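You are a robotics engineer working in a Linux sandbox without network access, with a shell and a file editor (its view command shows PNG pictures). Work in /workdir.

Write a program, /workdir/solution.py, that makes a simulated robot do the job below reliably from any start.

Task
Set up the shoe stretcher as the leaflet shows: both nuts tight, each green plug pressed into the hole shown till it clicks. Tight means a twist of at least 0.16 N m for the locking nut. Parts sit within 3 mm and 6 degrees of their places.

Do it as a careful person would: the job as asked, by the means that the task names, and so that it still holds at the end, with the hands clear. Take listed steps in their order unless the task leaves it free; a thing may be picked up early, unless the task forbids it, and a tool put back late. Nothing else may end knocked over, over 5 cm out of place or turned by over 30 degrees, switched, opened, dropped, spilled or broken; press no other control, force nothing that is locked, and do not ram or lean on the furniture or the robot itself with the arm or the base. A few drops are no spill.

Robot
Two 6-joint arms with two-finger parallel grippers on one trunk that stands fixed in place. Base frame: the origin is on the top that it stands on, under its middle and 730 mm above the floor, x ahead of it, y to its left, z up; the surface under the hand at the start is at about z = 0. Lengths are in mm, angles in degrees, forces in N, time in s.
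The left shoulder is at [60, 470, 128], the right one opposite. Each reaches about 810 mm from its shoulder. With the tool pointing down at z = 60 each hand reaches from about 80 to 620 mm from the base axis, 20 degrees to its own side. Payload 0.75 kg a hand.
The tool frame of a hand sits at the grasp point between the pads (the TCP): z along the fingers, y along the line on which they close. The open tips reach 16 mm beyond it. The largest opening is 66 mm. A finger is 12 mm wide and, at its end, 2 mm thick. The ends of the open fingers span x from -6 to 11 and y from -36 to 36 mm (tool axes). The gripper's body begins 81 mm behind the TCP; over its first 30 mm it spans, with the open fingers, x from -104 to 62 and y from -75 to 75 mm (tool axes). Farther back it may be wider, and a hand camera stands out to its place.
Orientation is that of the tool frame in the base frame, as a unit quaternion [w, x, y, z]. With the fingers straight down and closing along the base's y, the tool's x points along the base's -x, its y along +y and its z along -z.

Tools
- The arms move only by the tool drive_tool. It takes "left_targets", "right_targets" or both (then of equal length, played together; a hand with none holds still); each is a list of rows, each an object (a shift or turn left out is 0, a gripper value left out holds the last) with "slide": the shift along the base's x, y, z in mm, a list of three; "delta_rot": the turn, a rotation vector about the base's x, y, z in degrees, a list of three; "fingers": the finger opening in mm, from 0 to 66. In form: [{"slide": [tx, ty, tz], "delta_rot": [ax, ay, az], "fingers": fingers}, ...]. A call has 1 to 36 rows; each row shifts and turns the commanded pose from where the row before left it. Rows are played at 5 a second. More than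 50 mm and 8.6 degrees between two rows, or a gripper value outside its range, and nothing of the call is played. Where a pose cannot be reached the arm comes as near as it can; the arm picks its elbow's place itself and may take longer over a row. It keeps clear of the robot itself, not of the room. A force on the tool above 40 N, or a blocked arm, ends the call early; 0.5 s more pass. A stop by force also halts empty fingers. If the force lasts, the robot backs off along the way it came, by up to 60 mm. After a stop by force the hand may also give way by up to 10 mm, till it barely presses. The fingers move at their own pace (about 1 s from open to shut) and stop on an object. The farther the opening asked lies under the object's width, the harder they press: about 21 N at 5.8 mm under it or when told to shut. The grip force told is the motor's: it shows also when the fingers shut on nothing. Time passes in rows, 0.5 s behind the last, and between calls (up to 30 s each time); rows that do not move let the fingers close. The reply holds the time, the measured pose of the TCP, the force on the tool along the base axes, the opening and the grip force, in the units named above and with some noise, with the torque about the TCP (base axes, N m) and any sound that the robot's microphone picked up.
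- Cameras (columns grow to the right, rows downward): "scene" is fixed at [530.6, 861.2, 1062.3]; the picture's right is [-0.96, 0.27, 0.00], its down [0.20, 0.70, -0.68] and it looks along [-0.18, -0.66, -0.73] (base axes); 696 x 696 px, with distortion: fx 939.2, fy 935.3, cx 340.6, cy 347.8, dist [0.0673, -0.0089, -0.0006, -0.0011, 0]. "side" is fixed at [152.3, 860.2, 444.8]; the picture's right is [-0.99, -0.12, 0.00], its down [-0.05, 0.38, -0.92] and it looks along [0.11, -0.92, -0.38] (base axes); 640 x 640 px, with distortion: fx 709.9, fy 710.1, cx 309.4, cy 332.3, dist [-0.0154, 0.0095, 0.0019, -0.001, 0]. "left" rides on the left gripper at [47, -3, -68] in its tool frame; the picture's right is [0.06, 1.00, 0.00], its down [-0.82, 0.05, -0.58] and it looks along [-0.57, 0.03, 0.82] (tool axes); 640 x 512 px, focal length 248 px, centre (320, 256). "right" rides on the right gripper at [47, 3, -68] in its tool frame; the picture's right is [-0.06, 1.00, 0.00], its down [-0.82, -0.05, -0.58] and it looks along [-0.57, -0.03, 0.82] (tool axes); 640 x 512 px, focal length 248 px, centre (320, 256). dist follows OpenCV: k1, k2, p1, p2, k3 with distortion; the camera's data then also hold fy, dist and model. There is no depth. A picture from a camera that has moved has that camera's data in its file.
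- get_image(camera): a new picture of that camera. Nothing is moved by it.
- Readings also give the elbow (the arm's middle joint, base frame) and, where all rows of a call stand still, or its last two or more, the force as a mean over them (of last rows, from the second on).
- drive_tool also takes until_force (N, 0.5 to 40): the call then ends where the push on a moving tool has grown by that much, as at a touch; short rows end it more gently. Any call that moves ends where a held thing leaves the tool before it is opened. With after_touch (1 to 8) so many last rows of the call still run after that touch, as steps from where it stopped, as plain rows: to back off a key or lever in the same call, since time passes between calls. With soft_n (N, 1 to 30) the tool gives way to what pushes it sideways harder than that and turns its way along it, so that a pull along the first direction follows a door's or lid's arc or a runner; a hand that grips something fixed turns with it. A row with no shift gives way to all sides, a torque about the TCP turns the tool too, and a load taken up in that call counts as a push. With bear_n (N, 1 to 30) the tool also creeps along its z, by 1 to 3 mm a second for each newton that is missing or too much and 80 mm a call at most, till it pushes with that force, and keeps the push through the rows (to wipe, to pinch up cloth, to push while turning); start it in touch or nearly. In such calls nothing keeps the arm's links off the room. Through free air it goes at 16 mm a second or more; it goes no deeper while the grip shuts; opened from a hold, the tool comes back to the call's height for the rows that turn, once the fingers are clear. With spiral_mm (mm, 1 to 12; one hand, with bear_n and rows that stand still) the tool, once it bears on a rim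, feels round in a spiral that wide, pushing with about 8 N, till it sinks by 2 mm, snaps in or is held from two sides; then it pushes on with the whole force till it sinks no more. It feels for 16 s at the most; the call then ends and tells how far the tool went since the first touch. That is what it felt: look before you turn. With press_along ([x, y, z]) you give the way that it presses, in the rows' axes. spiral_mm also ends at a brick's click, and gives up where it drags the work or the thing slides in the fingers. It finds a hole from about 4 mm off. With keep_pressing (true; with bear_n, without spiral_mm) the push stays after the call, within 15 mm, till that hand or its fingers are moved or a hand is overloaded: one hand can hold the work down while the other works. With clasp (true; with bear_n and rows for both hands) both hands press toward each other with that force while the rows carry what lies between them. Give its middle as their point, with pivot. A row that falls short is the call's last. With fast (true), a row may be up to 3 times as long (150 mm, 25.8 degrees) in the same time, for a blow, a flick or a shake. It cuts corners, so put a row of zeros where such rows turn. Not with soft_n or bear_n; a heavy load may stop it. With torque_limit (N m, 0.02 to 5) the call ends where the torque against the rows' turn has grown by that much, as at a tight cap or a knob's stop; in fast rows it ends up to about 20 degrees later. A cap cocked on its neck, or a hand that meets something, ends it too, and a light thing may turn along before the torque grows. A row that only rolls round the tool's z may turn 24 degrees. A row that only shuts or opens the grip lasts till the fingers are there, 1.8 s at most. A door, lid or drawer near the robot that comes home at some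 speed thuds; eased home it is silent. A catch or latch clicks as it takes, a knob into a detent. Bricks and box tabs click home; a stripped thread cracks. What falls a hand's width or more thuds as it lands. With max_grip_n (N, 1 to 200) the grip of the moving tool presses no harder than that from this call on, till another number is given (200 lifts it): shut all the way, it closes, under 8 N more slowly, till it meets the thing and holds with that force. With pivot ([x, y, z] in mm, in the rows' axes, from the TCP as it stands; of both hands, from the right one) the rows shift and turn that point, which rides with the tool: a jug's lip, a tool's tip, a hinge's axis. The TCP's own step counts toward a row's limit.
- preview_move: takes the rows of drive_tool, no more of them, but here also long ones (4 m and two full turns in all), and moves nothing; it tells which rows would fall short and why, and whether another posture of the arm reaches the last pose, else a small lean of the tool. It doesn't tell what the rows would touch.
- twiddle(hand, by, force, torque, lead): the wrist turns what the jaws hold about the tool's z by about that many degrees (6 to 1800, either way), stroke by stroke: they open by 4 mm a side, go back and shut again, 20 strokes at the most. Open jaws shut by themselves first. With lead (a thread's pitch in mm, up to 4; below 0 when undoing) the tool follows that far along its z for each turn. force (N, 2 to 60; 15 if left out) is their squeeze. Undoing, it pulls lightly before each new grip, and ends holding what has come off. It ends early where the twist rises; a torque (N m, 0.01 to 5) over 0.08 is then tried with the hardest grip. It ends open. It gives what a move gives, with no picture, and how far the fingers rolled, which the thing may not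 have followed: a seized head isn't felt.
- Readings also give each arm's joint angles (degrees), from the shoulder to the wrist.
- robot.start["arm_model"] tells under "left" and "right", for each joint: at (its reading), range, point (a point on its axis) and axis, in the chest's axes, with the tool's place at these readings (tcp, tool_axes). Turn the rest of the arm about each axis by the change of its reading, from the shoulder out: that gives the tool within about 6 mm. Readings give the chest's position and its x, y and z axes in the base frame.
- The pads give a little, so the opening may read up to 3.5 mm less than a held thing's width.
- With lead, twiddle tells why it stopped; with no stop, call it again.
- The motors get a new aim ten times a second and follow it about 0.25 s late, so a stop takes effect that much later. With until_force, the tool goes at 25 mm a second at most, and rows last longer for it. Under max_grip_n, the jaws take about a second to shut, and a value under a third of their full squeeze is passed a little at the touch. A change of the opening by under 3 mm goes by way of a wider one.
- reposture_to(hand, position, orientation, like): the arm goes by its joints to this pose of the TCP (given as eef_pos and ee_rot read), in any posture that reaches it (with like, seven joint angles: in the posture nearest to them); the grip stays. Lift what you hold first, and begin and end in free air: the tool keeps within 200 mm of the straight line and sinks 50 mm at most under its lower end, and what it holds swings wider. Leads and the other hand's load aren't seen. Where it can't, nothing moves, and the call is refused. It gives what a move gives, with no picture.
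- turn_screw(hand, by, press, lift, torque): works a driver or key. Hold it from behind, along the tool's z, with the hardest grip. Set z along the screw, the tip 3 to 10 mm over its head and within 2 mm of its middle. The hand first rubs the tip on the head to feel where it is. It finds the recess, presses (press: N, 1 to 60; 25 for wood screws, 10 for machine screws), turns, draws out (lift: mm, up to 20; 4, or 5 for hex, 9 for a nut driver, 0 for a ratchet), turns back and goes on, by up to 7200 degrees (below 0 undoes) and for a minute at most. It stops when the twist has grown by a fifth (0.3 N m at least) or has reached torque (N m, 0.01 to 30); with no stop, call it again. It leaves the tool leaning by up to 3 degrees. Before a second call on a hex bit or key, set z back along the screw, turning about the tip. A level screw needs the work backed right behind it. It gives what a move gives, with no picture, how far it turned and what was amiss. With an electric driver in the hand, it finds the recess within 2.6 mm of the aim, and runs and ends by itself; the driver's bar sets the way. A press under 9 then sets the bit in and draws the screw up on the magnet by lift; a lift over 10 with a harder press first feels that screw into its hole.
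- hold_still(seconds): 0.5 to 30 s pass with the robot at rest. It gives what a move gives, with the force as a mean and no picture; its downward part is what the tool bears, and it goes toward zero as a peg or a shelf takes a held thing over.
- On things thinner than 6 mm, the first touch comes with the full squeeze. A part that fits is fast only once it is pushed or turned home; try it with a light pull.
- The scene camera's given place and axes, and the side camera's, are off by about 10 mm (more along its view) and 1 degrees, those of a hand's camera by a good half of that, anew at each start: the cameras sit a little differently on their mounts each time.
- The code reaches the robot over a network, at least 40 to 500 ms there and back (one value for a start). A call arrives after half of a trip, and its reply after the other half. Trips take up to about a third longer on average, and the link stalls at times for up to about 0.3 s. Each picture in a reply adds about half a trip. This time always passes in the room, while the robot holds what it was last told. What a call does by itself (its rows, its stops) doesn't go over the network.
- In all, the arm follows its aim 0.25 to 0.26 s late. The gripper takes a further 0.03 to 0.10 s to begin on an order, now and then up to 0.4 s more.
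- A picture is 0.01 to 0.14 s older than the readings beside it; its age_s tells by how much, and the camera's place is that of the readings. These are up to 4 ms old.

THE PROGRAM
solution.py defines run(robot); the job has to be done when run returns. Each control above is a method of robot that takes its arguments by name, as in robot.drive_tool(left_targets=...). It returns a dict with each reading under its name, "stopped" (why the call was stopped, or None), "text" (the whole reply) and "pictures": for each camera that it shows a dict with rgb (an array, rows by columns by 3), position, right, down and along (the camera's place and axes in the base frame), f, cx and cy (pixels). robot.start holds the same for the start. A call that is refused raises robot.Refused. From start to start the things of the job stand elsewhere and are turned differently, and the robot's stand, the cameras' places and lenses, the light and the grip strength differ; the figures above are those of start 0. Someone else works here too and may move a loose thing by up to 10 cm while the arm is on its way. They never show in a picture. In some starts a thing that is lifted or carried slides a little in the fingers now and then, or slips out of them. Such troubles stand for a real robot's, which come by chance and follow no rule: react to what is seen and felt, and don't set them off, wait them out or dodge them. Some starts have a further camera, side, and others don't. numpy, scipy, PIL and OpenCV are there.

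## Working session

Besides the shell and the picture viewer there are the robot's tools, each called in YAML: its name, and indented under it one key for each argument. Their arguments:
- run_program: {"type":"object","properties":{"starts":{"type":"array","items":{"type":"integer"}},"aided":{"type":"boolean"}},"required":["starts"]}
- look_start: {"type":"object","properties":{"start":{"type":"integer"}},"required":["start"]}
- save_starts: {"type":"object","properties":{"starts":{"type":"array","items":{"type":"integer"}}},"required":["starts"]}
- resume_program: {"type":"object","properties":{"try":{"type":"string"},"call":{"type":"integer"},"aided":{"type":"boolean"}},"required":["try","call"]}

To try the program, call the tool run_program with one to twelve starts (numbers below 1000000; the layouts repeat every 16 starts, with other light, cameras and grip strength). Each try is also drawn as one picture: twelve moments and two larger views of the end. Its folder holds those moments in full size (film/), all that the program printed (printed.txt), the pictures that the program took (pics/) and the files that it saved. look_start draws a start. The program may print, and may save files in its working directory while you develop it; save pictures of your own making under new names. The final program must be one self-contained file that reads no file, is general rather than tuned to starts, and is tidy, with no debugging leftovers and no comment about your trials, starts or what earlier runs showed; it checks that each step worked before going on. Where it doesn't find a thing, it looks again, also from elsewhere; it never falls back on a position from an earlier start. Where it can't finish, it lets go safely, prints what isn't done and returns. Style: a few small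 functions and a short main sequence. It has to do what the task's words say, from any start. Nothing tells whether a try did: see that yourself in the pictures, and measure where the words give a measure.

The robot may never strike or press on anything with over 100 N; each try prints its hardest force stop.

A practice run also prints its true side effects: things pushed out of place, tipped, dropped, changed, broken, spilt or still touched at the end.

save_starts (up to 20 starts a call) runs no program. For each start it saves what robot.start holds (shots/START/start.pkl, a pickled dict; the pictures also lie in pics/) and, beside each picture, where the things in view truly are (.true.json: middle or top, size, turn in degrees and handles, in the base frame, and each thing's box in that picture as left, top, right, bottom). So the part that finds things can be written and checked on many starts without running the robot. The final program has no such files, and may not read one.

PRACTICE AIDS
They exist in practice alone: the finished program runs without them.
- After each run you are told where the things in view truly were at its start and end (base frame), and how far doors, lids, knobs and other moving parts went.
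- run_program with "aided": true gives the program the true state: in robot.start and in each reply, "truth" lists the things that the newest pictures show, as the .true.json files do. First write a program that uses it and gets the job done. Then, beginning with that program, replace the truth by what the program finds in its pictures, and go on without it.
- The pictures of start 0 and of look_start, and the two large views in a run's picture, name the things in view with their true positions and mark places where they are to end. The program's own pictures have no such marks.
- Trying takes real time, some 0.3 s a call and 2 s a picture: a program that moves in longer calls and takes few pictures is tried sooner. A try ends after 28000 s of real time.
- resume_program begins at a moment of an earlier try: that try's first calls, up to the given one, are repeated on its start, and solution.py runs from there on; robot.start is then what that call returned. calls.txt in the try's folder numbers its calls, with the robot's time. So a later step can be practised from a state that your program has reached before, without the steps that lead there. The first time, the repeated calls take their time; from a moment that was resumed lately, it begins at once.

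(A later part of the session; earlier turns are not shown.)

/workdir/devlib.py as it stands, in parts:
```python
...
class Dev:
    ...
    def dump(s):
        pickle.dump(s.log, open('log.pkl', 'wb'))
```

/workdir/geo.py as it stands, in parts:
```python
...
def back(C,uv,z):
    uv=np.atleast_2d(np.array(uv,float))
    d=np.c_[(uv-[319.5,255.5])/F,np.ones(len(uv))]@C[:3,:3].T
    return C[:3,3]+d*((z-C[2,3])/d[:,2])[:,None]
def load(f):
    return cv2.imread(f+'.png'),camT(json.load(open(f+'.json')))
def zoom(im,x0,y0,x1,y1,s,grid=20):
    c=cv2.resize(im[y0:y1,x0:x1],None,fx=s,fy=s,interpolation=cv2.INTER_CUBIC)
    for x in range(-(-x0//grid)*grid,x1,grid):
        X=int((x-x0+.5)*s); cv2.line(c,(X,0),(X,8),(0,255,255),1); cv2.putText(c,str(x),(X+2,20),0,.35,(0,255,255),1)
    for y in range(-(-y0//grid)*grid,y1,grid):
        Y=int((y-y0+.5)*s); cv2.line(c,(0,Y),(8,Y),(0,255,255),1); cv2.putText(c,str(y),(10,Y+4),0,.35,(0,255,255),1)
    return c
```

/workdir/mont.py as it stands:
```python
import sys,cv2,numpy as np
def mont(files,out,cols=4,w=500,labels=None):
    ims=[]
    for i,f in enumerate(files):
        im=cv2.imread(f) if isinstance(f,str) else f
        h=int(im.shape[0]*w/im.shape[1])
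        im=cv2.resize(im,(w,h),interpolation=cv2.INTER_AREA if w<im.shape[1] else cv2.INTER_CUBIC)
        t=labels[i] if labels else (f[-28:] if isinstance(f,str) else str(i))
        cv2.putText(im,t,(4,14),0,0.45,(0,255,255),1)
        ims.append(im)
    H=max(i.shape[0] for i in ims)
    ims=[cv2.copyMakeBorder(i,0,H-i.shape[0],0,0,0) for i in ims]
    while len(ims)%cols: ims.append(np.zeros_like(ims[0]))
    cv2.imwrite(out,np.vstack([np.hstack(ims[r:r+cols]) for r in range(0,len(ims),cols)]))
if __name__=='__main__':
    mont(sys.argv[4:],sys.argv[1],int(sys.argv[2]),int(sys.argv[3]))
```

View /workdir/tmp/a.png

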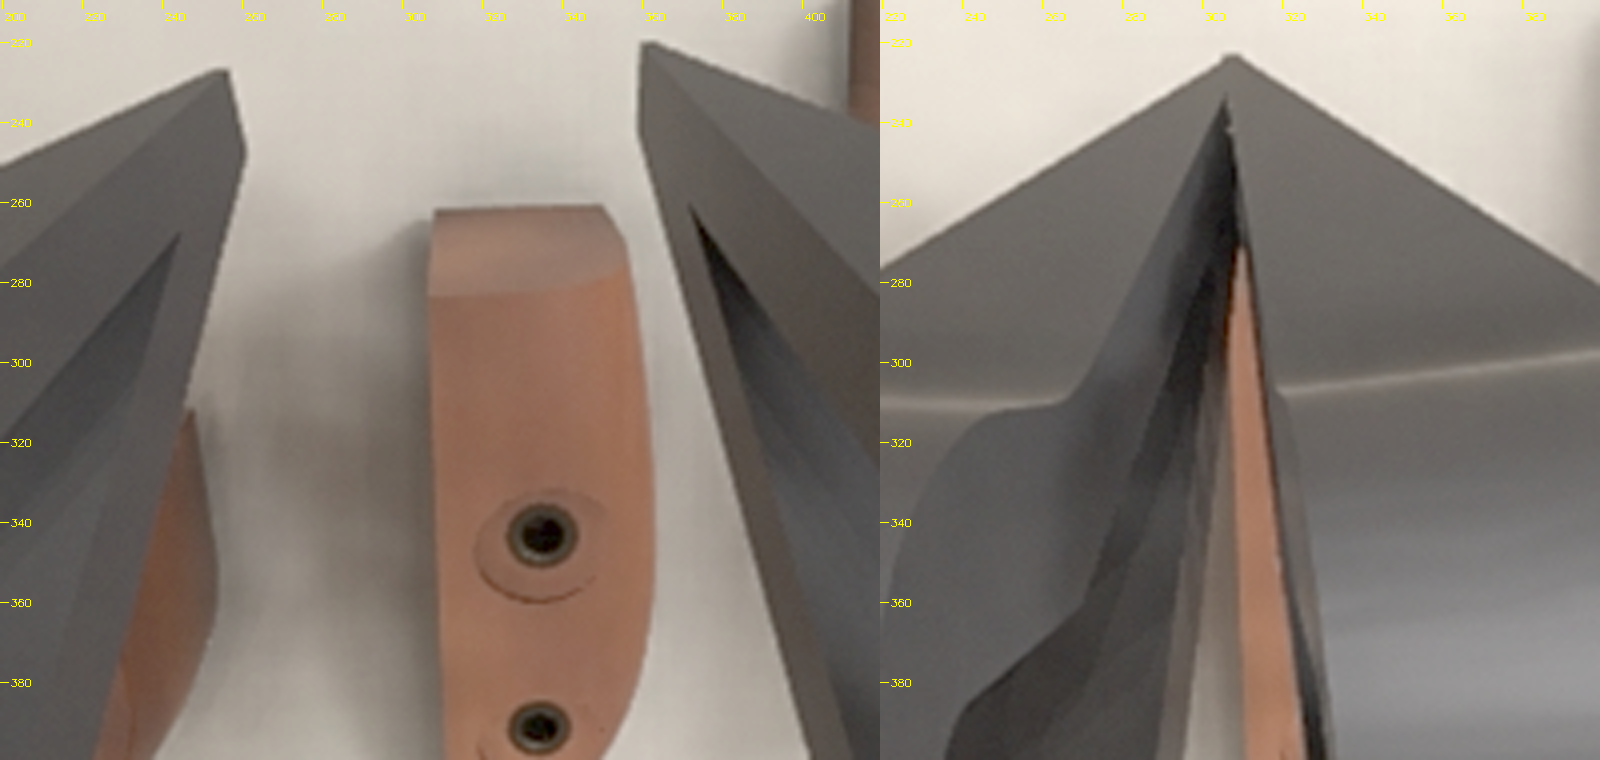

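```bash
cd /workdir; mkdir -p src; cat > src/a_geom.py <<'E'
import itertools

import cv2
import numpy as np
from scipy.spatial import ConvexHull
from scipy.spatial.transform import Rotation

cv2.setNumThreads(1)
X, Y, Z = np.eye(3)


# ---------------------------------------------------------------- poses (4 x 4 matrices; mm and degrees)

def unit(v):
    return v / np.maximum(np.linalg.norm(v, axis=-1, keepdims=True), 1e-9)


def pose(rotation=np.eye(3), place=(0, 0, 0)):
    T = np.eye(4)
    T[:3, :3], T[:3, 3] = rotation, place
    return T


def shift(x=0.0, y=0.0, z=0.0):
    return pose(place=(x, y, z))


def turn(axis, angle):
    return pose(cv2.Rodrigues(np.radians(angle) * np.asarray(axis, float))[0])


def inv(T):
    return pose(T[:3, :3].T, -T[:3, :3].T @ T[:3, 3])


def apply(T, points):
    return np.asarray(points, float) @ T[:3, :3].T + T[:3, 3]


def from_twist(twist):
    return shift(*twist[:3]) @ turn(twist[3:], 1)


def twist_of(T):
    return np.r_[T[:3, 3], Rotation.from_matrix(T[:3, :3]).as_rotvec(degrees=True)]


def difference(A, B):
    """Shift and turn, along the base's axes, that take pose A to pose B."""
    return twist_of(pose(B[:3, :3] @ A[:3, :3].T, B[:3, 3] - A[:3, 3]))


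def moved(T, twist):
    """Pose T shifted, and turned about its own origin, along the base's axes."""
    return pose(turn(twist[3:], 1)[:3, :3] @ T[:3, :3], T[:3, 3] + twist[:3])


def angle_between(a, b):
    return np.degrees(np.arccos(np.clip(unit(a) @ unit(b), -1, 1)))


def swing(a, b):
    """The shortest turn that takes direction a to direction b."""
    axis = np.cross(a, b)
    if np.linalg.norm(axis) < 1e-6:
        axis = np.cross(a, X if abs(unit(a)[0]) < 0.9 else Y)
    return turn(unit(axis), angle_between(a, b))


def heading(v):
    return np.degrees(np.arctan2(v[1], v[0]))


E
cat > src/b_fit.py <<'E'
# ---------------------------------------------------------------- fitting shapes to the edges in a picture

# How a thing differs from what is around it: weights on its shares of red, green and blue and on its brightness.
GREEN, BLUE, YELLOW = (-0.5, 1, -0.5, 0), (-1, 0, 1, 0), (1, 0, -1, 0)
RED, DARK, PLAIN = (1, -1, 0, 0), (0, 0, 0, -0.1), (0, 0, 0, 0)
CONTRAST = np.array([[0.33, 0.33, 0.33], [1.2, -1.2, 0], [0.5, 0.5, -1]], np.float32)


class Solid:
    """A convex piece. It shows its silhouette and its creases that are sharper than `crease` degrees."""

    def __init__(self, points, tint=PLAIN, crease=180):
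        hull = ConvexHull(points)
        face, corner = np.nonzero(hull.neighbors > np.arange(len(hull.neighbors))[:, None])
        normals = np.stack([hull.equations[face, :3], hull.equations[hull.neighbors[face, corner], :3]], 1)
        ends = hull.points[np.stack([hull.simplices[face, (corner + k) % 3] for k in (1, 2)], 1)]
        bend = (normals[:, 0] * normals[:, 1]).sum(1)
        real = bend < 0.99999
        self.ends, self.normals, self.sharp = ends[real], normals[real], bend[real] < np.cos(np.radians(crease))
        self.points, self.tint = hull.points[hull.vertices], tint
        self.planes = np.unique(hull.equations.round(4), axis=0)

    def edges(self, eye):
        """The edges that face the eye: their ends, a direction that points out of the piece, and their tints."""
        facing = ((eye - self.ends[:, :1]) * self.normals).sum(2) > 0
        rim = facing[:, 0] != facing[:, 1]
        seen = rim | (self.sharp & facing[:, 0])
        return self.ends[seen], self.normals[seen].sum(1), np.outer(rim[seen], self.tint)


class Mark:
    """A line on a surface, seen from within `cone` degrees of `normal`. A loop has the tint on its inside."""
    planes = None

    def __init__(self, points, normal, tint=PLAIN, cone=80, inside=None):
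        self.points = np.asarray(points, float)
        self.ends = np.stack([self.points[:-1], self.points[1:]], 1)
        self.outward = self.ends.mean(1) - (self.points.mean(0) if inside is None else inside)
        self.normal, self.tint, self.least = unit(np.asarray(normal, float)), tint, np.cos(np.radians(cone))

    def edges(self, eye):
        seen = unit(eye - self.ends[:, 0]) @ self.normal > self.least
        return self.ends[seen], self.outward[seen], np.tile(self.tint, (seen.sum(), 1))


def hidden(planes, eye, points, margin):
    """Which points lie in or behind a convex piece that is grown by the margin."""
    at_eye = planes[:, :3] @ eye + planes[:, 3] - margin
    at_point = points @ planes[:, :3].T + planes[:, 3] - margin
    with np.errstate(divide="ignore", invalid="ignore"):
        crossing = at_eye / (at_eye - at_point)
    enter = np.where(at_eye > 0, np.where(at_point < 0, crossing, 9), 0).max(1)
    leave = np.where((at_eye <= 0) & (at_point > 0), crossing, 1).min(1)
    return enter < leave


class Picture:
    """A hand camera's picture. `camera` is its pose, and `fingers` marks the pixels that the fingers cover."""

    def __init__(self, data, gain=1.0):
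        self.rgb = data["rgb"].astype(np.float32) * np.float32(gain)
        self.f, self.centre = data["f"], np.array([data["cx"], data["cy"]]) - 0.5
        self.size = np.array(self.rgb.shape[1::-1])
        self.fingers = np.zeros(self.rgb.shape[:2], np.uint8)
        self.camera = np.eye(4)

    def pixels(self, points):
        """Where points that are given in the camera's frame show."""
        return points[..., :2] / np.maximum(points[..., 2:], 1.0) * self.f + self.centre

    def project(self, points):
        return self.pixels(apply(inv(self.camera), points))

    def ray(self, pixel):
        return self.camera[:3, :3] @ unit(np.r_[(np.asarray(pixel) - self.centre) / self.f, 1])

    def at_height(self, pixel, z):
        ray = self.ray(pixel)
        return self.camera[:3, 3] + ray * (z - self.camera[2, 3]) / min(ray[2], -1e-3)

    def clear(self, pixels, border=4):
        """Which pixels lie inside the picture and off the fingers."""
        within = np.clip(pixels, border, self.size - 1 - border)
        column, row = np.moveaxis(np.rint(within).astype(int), -1, 0)
        return (within == pixels).all(-1) & (self.fingers[row, column] == 0)

    def sample(self, pixels):
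        pixels = np.atleast_2d(pixels).astype(np.float32)
        grid = pixels if pixels.ndim == 3 else pixels[None]
        return cv2.remap(self.rgb, grid, None, cv2.INTER_LINEAR, borderMode=cv2.BORDER_REPLICATE).reshape(
            pixels.shape[:-1] + (3,))


def shares(rgb):
    total = rgb.sum(-1, keepdims=True) + 30
    return np.concatenate([(rgb + 10) / total, np.log(total)], -1)


def outline(picture, shape, seen_as, screens=(), most=500):
    """Points on the visible edges of a shape whose pose in the camera's frame is `seen_as`.

    `screens` are pairs of a piece and its pose in the camera's frame that may stand in front.
    Returns the points, the edges' outward normals in the picture, and their tints."""
    eye = inv(seen_as)[:3, 3]
    found = [piece.edges(eye) for piece in shape]
    ends, outward, tints = (np.concatenate(part) for part in zip(*found))
    on_solid = np.repeat([piece.planes is not None for piece in shape], [len(part[0]) for part in found])
    along, sight = ends[:, 1] - ends[:, 0], ends.mean(1) - eye
    across = np.cross(along, sight)
    length = np.linalg.norm(across, axis=1) / np.maximum((sight ** 2).sum(1), 60.0 ** 2) * picture.f
    total = np.cumsum(length)
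    marks = np.arange(1.0, total[-1], 2.5) if len(total) else np.zeros(0)
    edge = np.searchsorted(total, marks)
    points = ends[edge, 1] - along[edge] * ((total[edge] - marks) / length[edge])[:, None]
    in_camera = apply(seen_as, points)
    keep = np.flatnonzero((in_camera[:, 2] > 15) & picture.clear(picture.pixels(in_camera)))
    keep = keep[::len(keep) // most + 1]
    for piece in shape:
        if piece.planes is not None:
            keep = keep[~(on_solid[edge[keep]] & hidden(piece.planes, eye, points[keep], -0.3))]
    for piece, place in screens:
        keep = keep[~hidden(piece.planes, inv(place)[:3, 3], apply(inv(place), in_camera[keep]), 1.0)]
    edge = edge[keep]
    normals = across[edge] * np.where((across[edge] * outward[edge]).sum(1) < 0, -1, 1)[:, None]
    return points[keep], unit((normals @ seen_as[:3, :3].T)[:, :2]), tints[edge]


def edge_candidates(picture, pixels, normals, tints, reach, count=4):
    """The likeliest edges within reach of each pixel along its normal: how far off they are, and their weights."""
    step = 0.5 if reach < 8 else 1.0
    side = int(2 / step)
    offsets = np.arange(-np.ceil(reach) - 3, np.ceil(reach) + 3.1, step)
    line = pixels[:, None] + offsets[:, None] * normals[:, None]
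    tangents = (normals[:, ::-1] * [1, -1])[:, None]
    colours = sum(picture.sample(line + k * tangents) for k in (-1, 0, 1)) / 3
    slope = cv2.Sobel(colours, -1, 1, 0, ksize=1) @ CONTRAST.T / (2 * step)
    slope = np.linalg.norm(cv2.GaussianBlur(slope, (3, 1), 0), axis=2)
    middle, before, after = slope[:, side:-side], slope[:, side - 1:-side - 1], slope[:, side + 1:1 - side]
    look = shares(colours)
    change = ((look[:, :-2 * side] - look[:, 2 * side:]) * tints[:, None]).sum(2)
    weight = np.clip((middle - 1.0) / (3 + 0.05 * colours[:, side:-side].mean(2)), 0, 1.5) ** 0.7
    weight *= np.where(tints.any(1)[:, None], np.clip(0.2 + change / 0.03, 0.02, 1), 0.5)
    weight *= (middle > before) & (middle >= after) & picture.clear(line[:, side:-side], 2)
    where = offsets[side:-side] + 0.5 * step * (before - after) / np.minimum(before - 2 * middle + after, -1e-6)
    best = np.argsort(-weight, 1)[:, :count]
    return np.take_along_axis(where, best, 1), np.take_along_axis(weight, best, 1)


class Sight:
    """One shape in one picture; its pose in the camera's frame is `before @ correction @ after`."""

    def __init__(self, picture, shape, before, after=np.eye(4), screens=(), most=500):
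        self.picture, self.shape, self.before, self.after = picture, shape, before, after
        self.screens, self.most = screens, most

    def measure(self, correction, reach):
        seen_as = self.before @ correction @ self.after
        points, self.normals, tints = outline(self.picture, self.shape, seen_as, self.screens, self.most)
        self.points, self.pixels = apply(self.after, points), self.picture.pixels(apply(seen_as, points))
        self.tinted = tints.any(1)
        if len(points):
            self.offsets, self.weights = edge_candidates(self.picture, self.pixels, self.normals, tints, reach)
        return len(points)

    def equations(self, correction, spread):
        """Each edge point's slope, gap to the edges near it, and weight."""
        T = self.before @ correction
        points = apply(T, self.points)
        gaps = self.offsets - ((self.picture.pixels(points) - self.pixels) * self.normals).sum(1)[:, None]
        weights = self.weights * np.exp(-0.5 * (gaps / spread) ** 2)
        total = weights.sum(1)
        depth = np.maximum(points[:, 2:], 1.0)
        slope = np.c_[self.normals, -(self.normals * points[:, :2] / depth).sum(1)] * self.picture.f / depth
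        slope = slope @ T[:3, :3]
        slope = np.c_[slope, np.radians(np.cross(self.points, slope))]
        return slope, (weights * gaps).sum(1) / (total + 1e-9), total / (total + 0.25)


class Fit:
    """The correction that best lays the sights on their pictures' edges, given its expected size `sigma`.

    `support` is the share of edge points that found an edge, and `certainty` the inverse covariance."""

    def __init__(self, sights, sigma, reaches):
        self.correction, self.support, self.count = np.eye(4), 0.0, 0
        self.certainty = np.zeros((6, 6))
        prior = np.diag(1 / np.square(np.asarray(sigma, float)))
        for reach in reaches:
            live = [sight for sight in sights if sight.measure(self.correction, reach)]
            if not live:
                self.support, self.count = 0.0, 0
                return
            for spread in np.maximum(reach * np.array([0.6, 0.45, 0.33, 0.25, 0.18, 0.13]), 0.7):
                parts = [sight.equations(self.correction, spread) for sight in live]
                slope, gap, weight = (np.concatenate(part) for part in zip(*parts))
                weighted = slope.T * weight / (4 * spread ** 2)
                self.certainty = weighted @ slope
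                step = np.linalg.solve(self.certainty + prior, weighted @ gap - prior @ twist_of(self.correction))
                self.correction = self.correction @ from_twist(step)
            self.support, self.count = weight.mean() / 0.8, len(weight)


E
cat > dv.py <<'E'
import os
os.environ['OPENBLAS_NUM_THREADS']='1'
import glob,pickle,json,time,sys
for _f in sorted(glob.glob('/workdir/src/[a-y]_*.py')): exec(compile(open(_f).read(),_f,'exec'))
from mont import mont
np.set_printoptions(precision=2, suppress=True, linewidth=200)
def camT(p): return pose(Rotation.from_matrix(np.array([p['right'],p['down'],p['along']],float).T).as_matrix(),p['position'])
def toolT(r,h):
    q=r[h+'_ee_rot'];return pose(Rotation.from_quat([*q[1:],q[0]]).as_matrix(),r[h+'_eef_pos'])
def loadpic(f):
    d=json.load(open(f+'.json'));d['rgb']=cv2.imread(f+'.png')[...,::-1];return d
def draw(pic,items,s=1.0,pad=20,crop=False,gamma=.75):
    """items: (shape, seen_as[, screens])"""
    U=[pic.pixels(apply(it[1],outline(pic,it[0],it[1],it[2] if len(it)>2 else (),3000)[0])) for it in items]
    im=(255*np.clip(pic.rgb[...,::-1]/255,0,1)**gamma).astype('u1');x0=y0=0
    if crop is not False:
        A=np.vstack(U) if crop is True else np.array(crop)
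        if len(A):
            c=(A.min(0)+A.max(0))/2;r=int(min((A.max(0)-A.min(0)).max()/2+pad,255));x0,y0=np.clip(c-r,0,pic.size-2*r).astype(int);im=im[y0:y0+2*r,x0:x0+2*r]
    if s>20: s=s/im.shape[1]
    c=cv2.resize(im,None,fx=s,fy=s,interpolation=cv2.INTER_CUBIC)
    for k,uv in enumerate(U):
        for p in (uv-[x0,y0]+.5)*s-.5: cv2.circle(c,tuple(np.round(p*8).astype(int)),5,[(255,0,255),(255,255,0),(0,0,255),(0,255,255)][k%4],-1,cv2.LINE_AA,3)
    return c
E
cat > t3.py <<'E'
from dv import *
from scipy.optimize import least_squares
def nominal(h):
    s=1 if h=='left' else -1
    return pose(Rotation.from_matrix([[.06*s,-.816,-.575],[.998,.049*s,.0345*s],[0,-.576,.8175]]).as_matrix(),[47,-3*s,-68.2])
# polyline of the +y finger: base outer near, tip outer near, tip inner near, tip inner far, base inner far
P=np.array([[13,14,-25],[5,1,16],[5,0,16],[-5,0,16],[-14,2,-45.]])
def shape(P,o):
    L=[]
    for s in (1,-1):
        Q=(P+[0,o/2,0])*[1,s,1];ins=np.array([0,s*(o/2+14),-30])
        L.append(Mark(Q[:2],[1,0,-1],DARK,170,ins))
        if o>15: L.append(Mark(Q[2:],[1,0,-1],DARK,170,ins))
    return L
G=[]
for s in (1,2,5,9):
    L=pickle.load(open(f'runs/005_start{s}/log.pkl','rb'))
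    for h in ('left','right'):
        G.append(dict(h=h,v=[(Picture(r['pic']),r['reading'][h+'_opening']) for n,k,r in L if r.get('tag')=='fingers' and k['camera']==h],M=nominal(h),s=s))
for s in range(16):
    d=pickle.load(open(f'shots/{s}/start.pkl','rb'))
    for h in ('left','right'): G.append(dict(h=h,v=[(Picture(d['pictures'][h]),66)],M=nominal(h),s=s))
def fitall(P,reaches,G):
    for g in G:
        # pivot at the camera
        f=Fit([Sight(p,shape(P,o),np.eye(4),inv(nominal(g['h']) if reaches[0]>10 else g['M'])) for p,o in g['v']],[8,8,8,.7,.7,.7] if reaches[0]>10 else [3,3,3,.3,.3,.3],reaches)
        g['M']=inv(f.correction@inv(nominal(g['h']) if reaches[0]>10 else g['M']));g['sup']=f.support
fitall(P,(50,25,12),G[:8])
for rnd,reach in enumerate((14,10,6,4,3,2,2,2)):
    if rnd==4: fitall(P,(50,25,12,5,3),G[8:]);print(np.round([g['sup'] for g in G],2))
    GG=G[:8] if rnd<4 else [g for g in G if g['sup']>.6 or len(g['v'])>1]
    D=[]
    for gi,g in enumerate(GG):
        for p,o in g['v']:
            for s in (1,-1):
                for e in ([0,2,3] if o>15 else [0]):
                    Q=(P+[0,o/2,0])*[1,s,1]
                    S=Sight(p,[Mark(Q[e:e+2],[1,0,-1],DARK,170,np.array([0,s*(o/2+14),-30]))],inv(g['M']))
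                    if not S.measure(np.eye(4),reach): continue
                    w=S.weights*np.exp(-.5*(S.offsets/reach*2)**2);i=w.argmax(1);r=np.arange(len(i));ok=w[r,i]>.15
                    q=(S.pixels+S.normals*S.offsets[r,i][:,None])[ok][::2]
                    D.append((gi,o,s,e,np.c_[(q-p.centre)/p.f,np.ones(len(q))]))
    def unpack(x):
        Pn=P.copy();Pn[0,:2]=x[:2];Pn[1]=x[2],x[3]+1,x[4];Pn[2]=x[2],x[3],x[4];Pn[3]=x[5],x[3],x[4];Pn[4,:2]=x[6:8];return Pn
    def res(x):
        Pn=unpack(x);Ms=[nominal(g['h'])@from_twist(x[8+6*i:14+6*i]) for i,g in enumerate(GG)];R=[]
        for gi,o,s,e,q in D:
            Q=apply(inv(Ms[gi]),(Pn[e:e+2]+[0,o/2,0])*[1,s,1]);n=np.cross(Q[0],Q[1]);R.append(q@n/np.hypot(n[0],n[1])*247.7)
        return np.concatenate(R+[(x[8:].reshape(-1,6)/[6,6,6,.6,.6,.6]).ravel()*.5])
    x0=np.r_[P[0,:2],P[2],P[3,0],P[4,:2],np.concatenate([twist_of(inv(nominal(g['h']))@g['M']) for g in GG])]
    sp=np.zeros((len(res(x0)),len(x0)),bool);sp[:,:8]=1;k=0
    for gi,o,s,e,q in D: sp[k:k+len(q),8+6*gi:14+6*gi]=1;k+=len(q)
    sp[k:,8:]=np.eye(len(x0)-8)
    from scipy.optimize._numdiff import approx_derivative
    so=least_squares(res,x0,lambda x:approx_derivative(res,x,method='2-point',abs_step=1e-4,sparsity=sp).toarray(),loss='soft_l1',f_scale=reach/6,max_nfev=10);P=unpack(so.x)
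    for i,g in enumerate(GG): g['M']=nominal(g['h'])@from_twist(so.x[8+6*i:14+6*i])
    print(reach,P.round(1).tolist(),np.median(abs(so.fun)))
TW=so.x[8:].reshape(-1,6);print(TW[:8],TW.mean(0),TW.std(0),abs(TW).max(0))
pickle.dump({(g['s'],g['h']):g['M'] for g in G[::-1]},open('tmp/mounts.pkl','wb'))
mont([draw(p,[(shape(P,o),inv(g['M']))]) for g in (G[1],G[2]) for p,o in g['v'][:3]],'tmp/a.png',3,600)
E
time python3 t3.py
```

```text
14 [[17.6, 16.5, -25.0], [8.7, 1.0, 14.0], [8.7, 0.0, 14.0], [-1.3, 0.0, 14.0], [-22.2, 5.8, -45.0]] 0.24162025808671378
10 [[17.5, 16.6, -25.0], [8.8, 1.0, 14.0], [8.8, -0.0, 14.0], [-1.3, -0.0, 14.0], [-22.6, 6.0, -45.0]] 0.17909247279915103
6 [[17.5, 16.7, -25.0], [8.8, 1.0, 14.0], [8.8, -0.0, 14.0], [-1.3, -0.0, 14.0], [-22.6, 6.1, -45.0]] 0.17060451013328767
4 [[17.4, 16.8, -25.0], [8.7, 1.0, 14.2], [8.7, -0.0, 14.2], [-1.4, -0.0, 14.2], [-22.8, 6.1, -45.0]] 0.1560735577807718
[0.82 0.79 0.84 0.76 0.81 0.75 0.78 0.82 1.05 1.   1.03 1.03 1.04 1.02 1.01 1.04 1.01 0.99 1.04 0.6  0.98 0.98 1.03 0.97 1.01 0.99 1.03 1.03 1.04 1.   1.04 1.02 1.01 1.02 1.05 1.03 1.02 1.04 1.04
 1.04]
3 [[17.6, 17.8, -25.0], [8.7, 1.0, 16.2], [8.7, -0.0, 16.2], [-1.4, -0.0, 16.2], [-23.4, 6.2, -45.0]] 0.10024668429311773
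2 [[17.4, 18.1, -25.0], [8.6, 1.0, 16.3], [8.6, -0.0, 16.3], [-1.5, -0.0, 16.3], [-23.6, 6.2, -45.0]] 0.09440072639428287
2 [[17.4, 18.2, -25.0], [8.6, 1.0, 16.3], [8.6, -0.0, 16.3], [-1.5, -0.0, 16.3], [-23.6, 6.2, -45.0]] 0.09232593757504352
2 [[17.4, 18.1, -25.0], [8.6, 1.0, 16.3], [8.6, -0.0, 16.3], [-1.5, -0.0, 16.3], [-23.6, 6.2, -45.0]] 0.0946334205834055
[[ 3.12  1.65 -1.28  0.04  0.69 -0.08]
 [ 3.96 -3.22 -5.09  0.73 -0.03  0.38]
 [-1.57 -2.59 -6.52  0.15 -0.32  0.17]
 [-2.95 -1.25 10.3   0.01 -0.07  0.32]
 [ 0.6   0.62  1.97  0.27  0.04 -0.29]
 [-6.77  3.32  9.44  0.04 -1.01  0.32]
 [ 5.61 -2.39  9.69 -0.68 -0.03 -0.28]
 [ 5.16 -1.76 -2.75 -0.56 -0.49 -0.66]] [ 0.47  0.14  0.55 -0.06 -0.05 -0.04] [3.65 2.98 5.6  0.38 0.49 0.36] [ 9.82  7.48 12.89  0.73  1.33  0.81]
real	0m46.938s
user	0m40.935s
sys	0m5.635s
```

View /workdir/tmp/a.png

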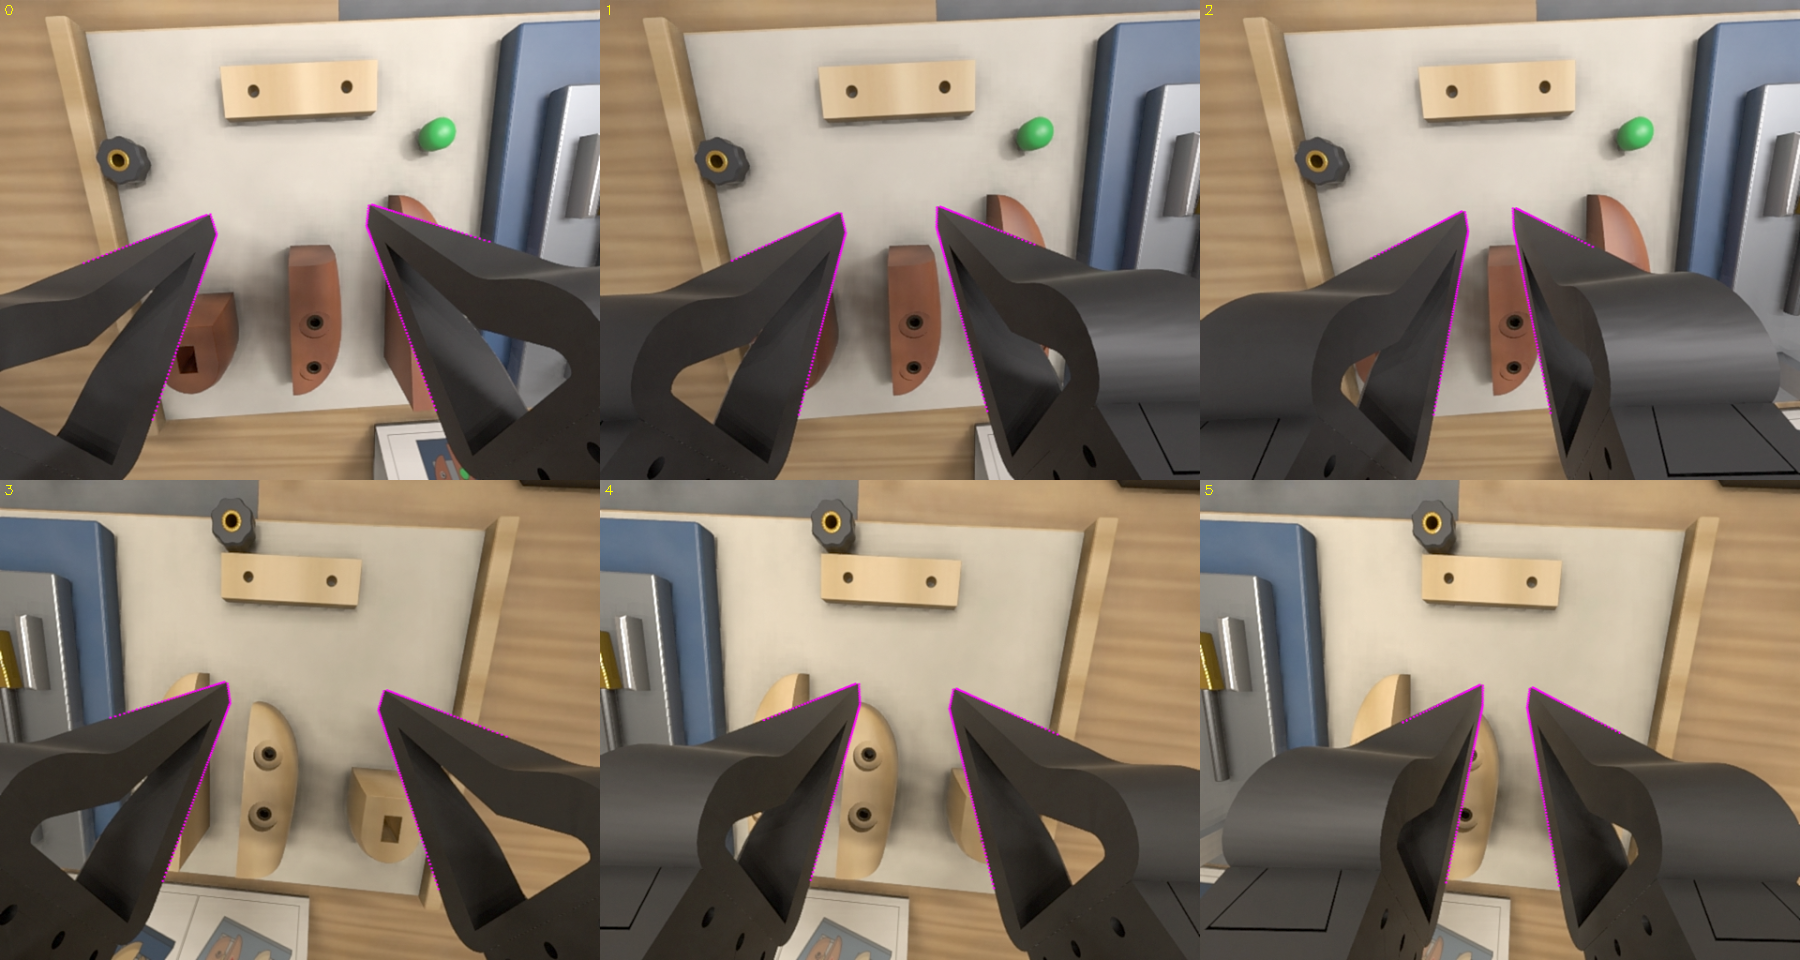

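```bash
cd /workdir
cat > src/c_shapes.py <<'E'
# ---------------------------------------------------------------- the shapes of things

def box(x0, x1, y0, y1, z0, z1, chamfer=0.0):
    c = chamfer
    return np.array([*itertools.product((x0, x1), (y0, y1), (z0, z1 - c)),
                     *itertools.product((x0 + c, x1 - c), (y0 + c, y1 - c), (z1,))], float)


def circle(radius, z, sides=20):
    angles = np.linspace(0, 2 * np.pi, sides + 1)
    return np.c_[radius * np.cos(angles), radius * np.sin(angles), np.full(sides + 1, z)]


def lathe(profile, sides=20):
    return np.vstack([circle(radius, z, sides)[1:] for radius, z in profile])


def station_shape(y):
    wedge = [(x, y + side * half, z) for x, half in ((-60, 2.7), (-20.5, 7)) for side in (1, -1) for z in (40, 49)]
    return [Solid(box(-99, 132.5, y - 39.6, y + 39.6, 28, 40), YELLOW, 60),
            Solid(box(85, 105, y - 5.8, y + 5.8, 40, 76, 2)),
            Solid(lathe([(4, 76), (4, 93), (3, 94)], 12) + [95, y, 0]),
            Solid(box(-70, -20, y + 20, y + 28, 40, 48, 2)),
            Solid(box(-70, -20, y - 28, y - 20, 40, 48, 2)),
            Solid(wedge, YELLOW, 60),
            Solid(lathe([(3.8, -20), (3.8, 50)], 8)[:, [2, 0, 1]] + [0, y, 45], DARK)]


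BED = [Solid(box(-140, 140, -135, 135, 12, 28, 2), BLUE), *station_shape(72), *station_shape(-72)]

FINGER_EDGE = np.array([(17.4, 18.1, -25), (8.6, 1, 16.3), (8.6, 0, 16.3), (-1.5, 0, 16.3), (-23.6, 6.2, -45)])
FINGER_PIECES = [np.r_[FINGER_EDGE, [(-1.5, 1, 16.3), (-23.6, 27, -45), (19, 5, -32), (19, 21, -32)]],
                 np.array([(x, y, z) for x, z in ((18, -28), (29, -40), (32, -52), (27, -66), (-30, -66), (-24, -45))
                           for y in (5 - (z + 28) / 10, 21 - (z + 28) / 2.2)]),
                 box(-30, 27, 8, 42, -81, -62)]


def finger_edges(opening):
    lines = []
    for side in (1, -1):
        line = (FINGER_EDGE + [0, opening / 2, 0]) * [1, side, 1]
        inside = np.array([0, side * (opening / 2 + 14), -30])
        lines += [Mark(part, (1, 0, -1), DARK, 170, inside) for part in (line[:2], line[2:])]
    return lines


def finger_mask(picture, mount, opening):
    mask = np.zeros_like(picture.fingers)
    for piece, side in itertools.product(FINGER_PIECES, (1, -1)):
        pixels = picture.pixels(apply(inv(mount), (piece + [0, opening / 2, 0]) * [1, side, 1]))
        cv2.fillConvexPoly(mask, cv2.convexHull(np.clip(pixels, -9000, 9000).round().astype(np.int32)), 1)
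    return cv2.dilate(mask, np.ones((7, 7), np.uint8))


E
cat > t4.py <<'E'
from dv import *
mounts=pickle.load(open('tmp/mounts.pkl','rb'))
V=[];ims=[]
for s in (1,2,5,9):
    L=pickle.load(open(f'runs/005_start{s}/log.pkl','rb'));B=shift(350,-55 if s in (1,5) else -5,0)
    for n,k,r in L:
        h=k.get('camera')
        if r.get('tag')=='bed' or (r.get('tag') and r['reading'][h+'_opening']>60):
            p=Picture(r['pic']);M=mounts[s,h];p.fingers=finger_mask(p,M,66);C0=toolT(r['reading'],h)@M
            t=time.time()
            f=Fit([Sight(p,BED,np.eye(4),inv(C0)@B)],[8,8,8,3,3,3],(35,14,5,2.5));C=C0@inv(f.correction)
            print(s,h,round(f.support,2),f.count,difference(C0@inv(M),C@inv(M)),round(time.time()-t,2)) if s==1 or f.support<.6 else 0
            V.append(dict(s=s,h=h,C=inv(B)@C,M=M,B=B,im=r['pic']['rgb'][...,::-1].copy(),mask=p.fingers>0,reading=r['reading'],tag=r['tag'],sup=f.support))
            if s==2 and h=='left':
                p.rgb[p.fingers>0]+=[0,40,0];ims.append(draw(p,[(BED,inv(C)@B)]))
pickle.dump(V,open('tmp/V.pkl','wb'))
mont(ims[:9],'tmp/a.png',3,600)
E
time python3 t4.py
```

```text
1 left 0.93 140 [ 0.22  1.99 15.99  1.18 -0.48 -1.56] 0.04
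1 left 0.89 480 [ 0.04 -0.54  3.58 -0.68  0.25 -2.35] 0.09
1 left 0.8 368 [-0.85 -0.63  3.26 -0.87  0.38 -2.5 ] 0.08
1 left 0.82 363 [ 0.1  -0.61  3.41 -1.14  0.28 -2.39] 0.09
1 left 0.83 384 [ 0.25 -0.89  3.26 -1.17  0.29 -2.43] 0.09
1 left 0.82 422 [-1.11 -1.03  3.74 -0.5   0.24 -2.42] 0.09
1 left 0.79 368 [-0.68  1.53  3.28 -0.45 -0.66 -2.16] 0.09
1 left 0.83 461 [-2.16 -1.03  4.4  -0.31  0.73 -2.35] 0.09
1 left 0.84 370 [ 0.18 -1.02  3.56 -0.57  0.29 -2.43] 0.06
1 left 0.83 376 [-0.17 -0.89  3.33 -0.54  0.32 -2.43] 0.08
1 left 0.78 361 [ 0.38 -0.86  3.28 -0.87  0.58 -2.34] 0.08
1 right 0.39 174 [-5.98  5.36 -3.88  0.53  1.82 -2.9 ] 0.06
1 right 0.9 326 [-4.9   7.8   4.27  3.64 -0.75  1.38] 0.08
1 right 0.59 419 [-5.77 14.92 -0.93  0.77 -0.16  0.8 ] 0.09
1 right 0.53 376 [-4.47 11.69 -3.22  0.98 -1.35  0.85] 0.09
1 right 0.81 414 [-7.03  9.66  5.3   4.1   0.05  1.2 ] 0.09
1 right 0.83 413 [-5.8  10.08  4.5   3.61 -0.35  0.95] 0.09
1 right 0.73 363 [-1.09  4.21  7.48  2.39 -2.35  0.25] 0.09
1 right 0.58 452 [ 1.43 11.85  4.35  3.23  1.79  1.34] 0.09
1 right 0.84 400 [-4.37  7.73  3.45  3.27 -1.16  1.38] 0.09
1 right 0.71 432 [-4.04  9.1   5.23  3.76 -1.23  0.05] 0.1
1 right 0.55 437 [-5.84 14.67 -0.45  0.76 -0.31  0.78] 0.09
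2 left 0.55 182 [ 9.31  5.13 12.19 -0.22  1.43 -1.56] 0.06
5 left 0.16 156 [-5.8  -2.94 -1.25 -0.31  3.8   2.76] 0.05
5 right 0.26 55 [ 1.13  1.76  0.49  0.41 -1.54  2.39] 0.04
real	0m12.782s
user	0m9.547s
sys	0m3.173s
```

View /workdir/tmp/a.png

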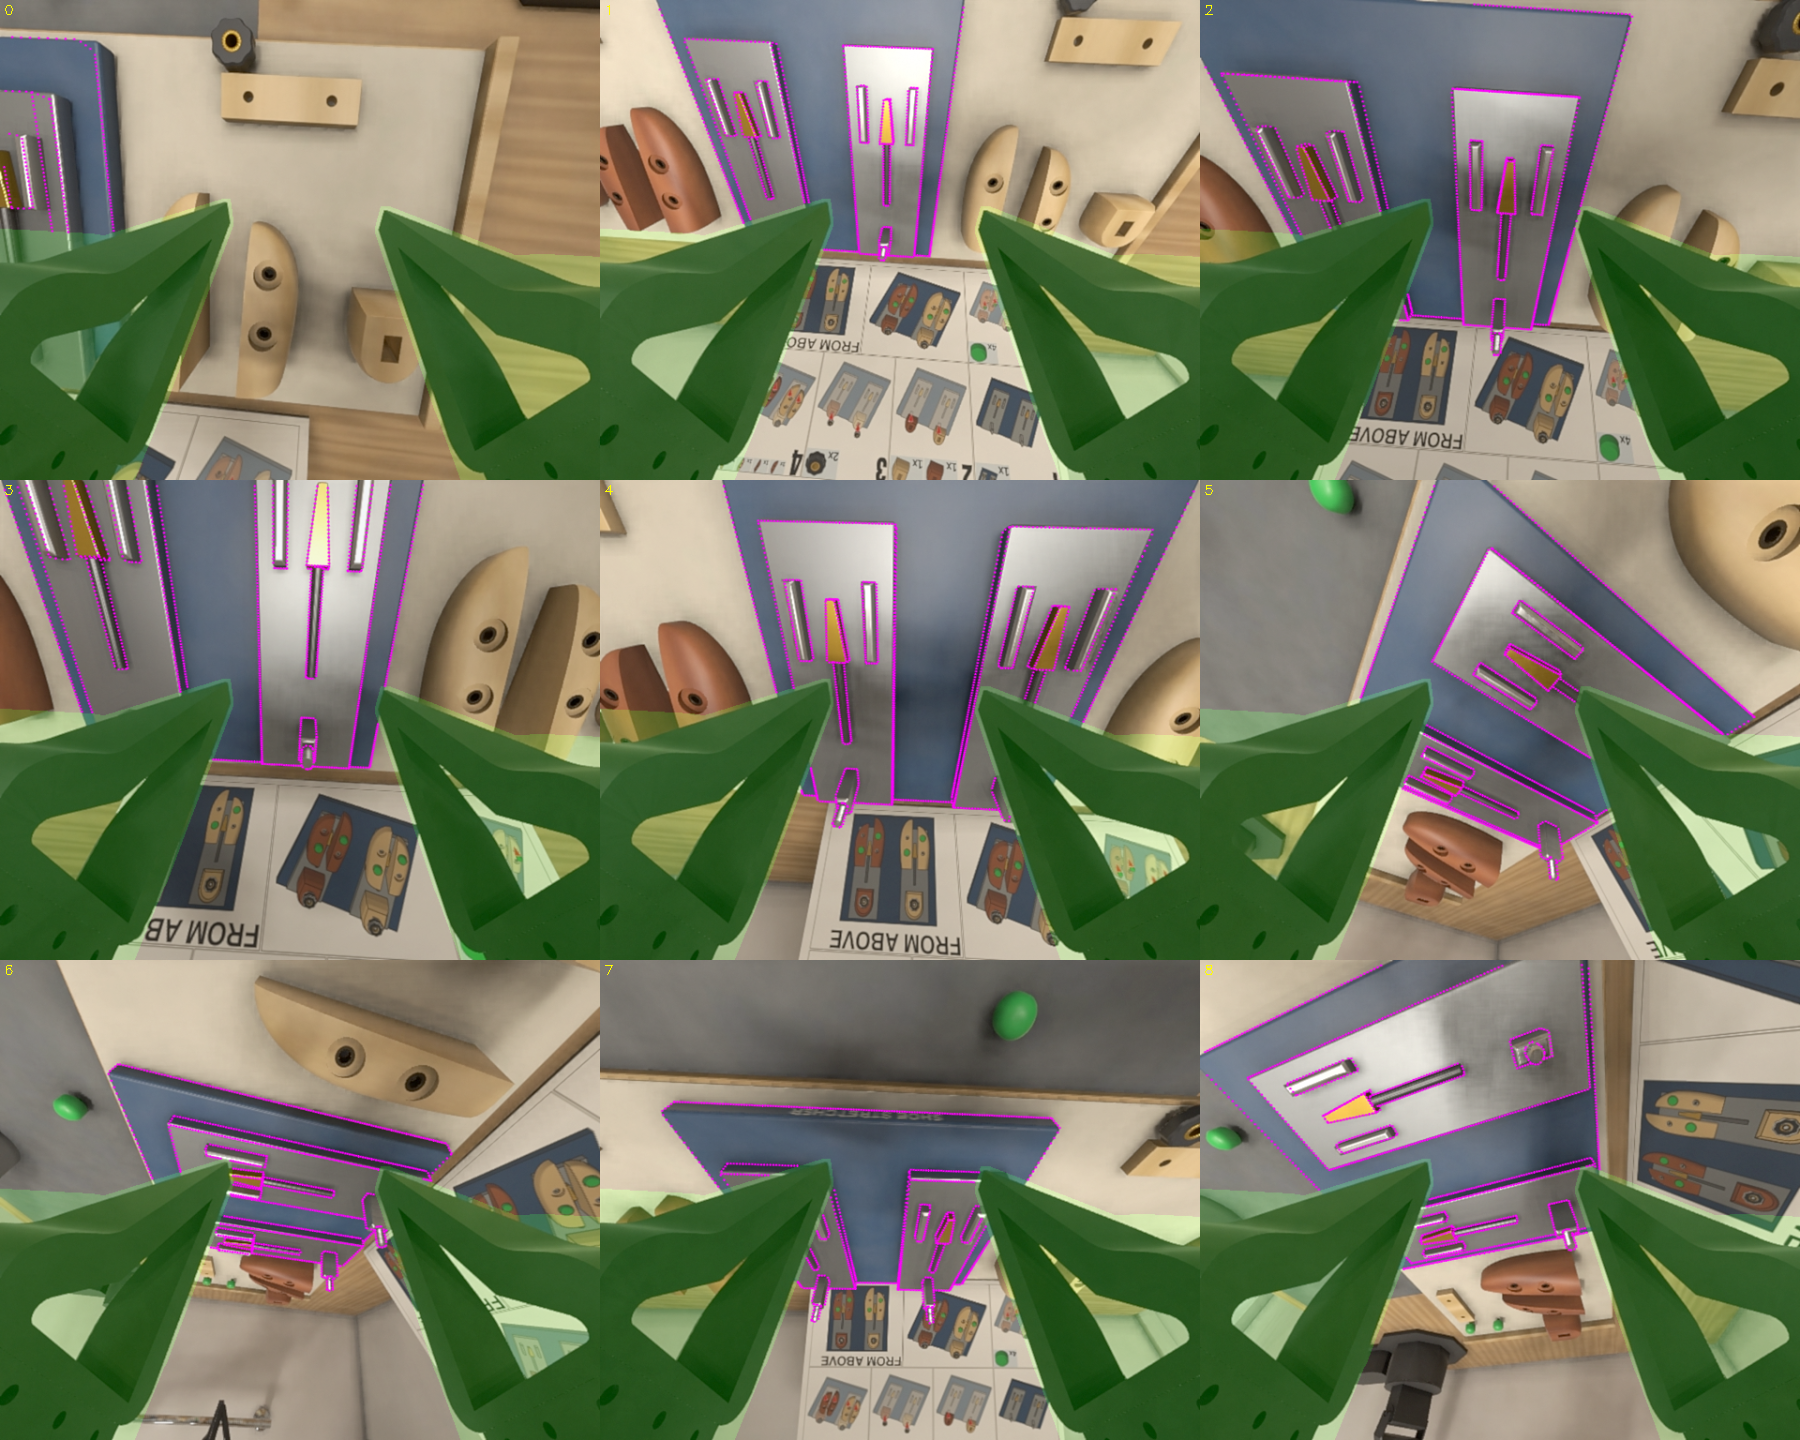

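```bash
cd /workdir; cat > t5.py <<'E'
from dv import *
import ba,geo
V=pickle.load(open('tmp/V.pkl','rb'))
def pic(v):
    p=Picture(dict(rgb=v['im'][...,::-1],f=247.7,cx=320,cy=256));p.fingers=v['mask'].astype('u1');return p
for v in V:
    if v['tag']=='bed':
        p=pic(v);best=None
        for k in range(3):
            f=Fit([Sight(p,BED,np.eye(4),inv(v['C']))],[15,15,15,6,6,6],(14,10,5,2.5));v['C']=v['C']@inv(f.correction);v['sup']=f.support
            if f.support>.7: break
        if f.support<.7: print(v['s'],v['h'],f.support)
for v in V:
    if v['tag']!='bed':
        w=[u for u in V if u['s']==v['s'] and u['h']==v['h'] and u['tag']=='bed'][0]
        D=difference(toolT(w['reading'],w['h']),w['B']@w['C']@inv(w['M']));v['C']=inv(v['B'])@moved(toolT(v['reading'],v['h']),D)@v['M']
pickle.dump(V,open('tmp/V.pkl','wb'))
v=[v for v in V if v['s']==2 and v['h']=='left'][0];k=640/600
print(geo.back(v['C'],np.array([[221,73],[361,79],[360,117],[222,113],[248,96],[332,101]])*k,22))
print(geo.back(v['C'],np.array([[498,37],[517,36],[460,210],[474,212]])*k,24),geo.back(v['C'],np.array([[484,50],[300,40],[415,414],[200,398]])*k,12))
v=[v for v in V if v['s']==1 and v['h']=='right'][0]
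print(geo.back(v['C'],np.array([[222,67],[377,60],[376,112],[224,118],[253,91],[347,87]])*k,22))
cv2.imwrite('tmp/a.png',np.hstack([geo.zoom(v['im'],30,0,280,200,4),geo.zoom(v['im'],130,360,330,460,4).repeat(2,0)]))
E
python3 t5.py
```

```text
1 right 0.5839306696116138
1 right 0.5322074919861027
1 right 0.5890530641477716
5 right 0.682480398847809
[[-132.03  227.2    22.  ]
 [-130.33  328.14   22.  ]
 [-104.91  329.32   22.  ]
 [-105.04  227.48   22.  ]
 [-117.14  246.84   22.  ]
 [-115.25  308.27   22.  ]]
[[-157.58  418.62   24.  ]
 [-158.42  431.2    24.  ]
 [ -40.15  409.36   24.  ]
 [ -39.02  420.02   24.  ]] [[-156.66  418.34   12.  ]
 [-160.63  283.15   12.  ]
 [ 150.37  401.96   12.  ]
 [ 145.22  198.63   12.  ]]
[[-134.09 -320.     22.  ]
 [-137.05 -215.76   22.  ]
 [-104.51 -215.48   22.  ]
 [-102.55 -321.38   22.  ]
 [-119.22 -300.39   22.  ]
 [-120.75 -236.07   22.  ]]
```

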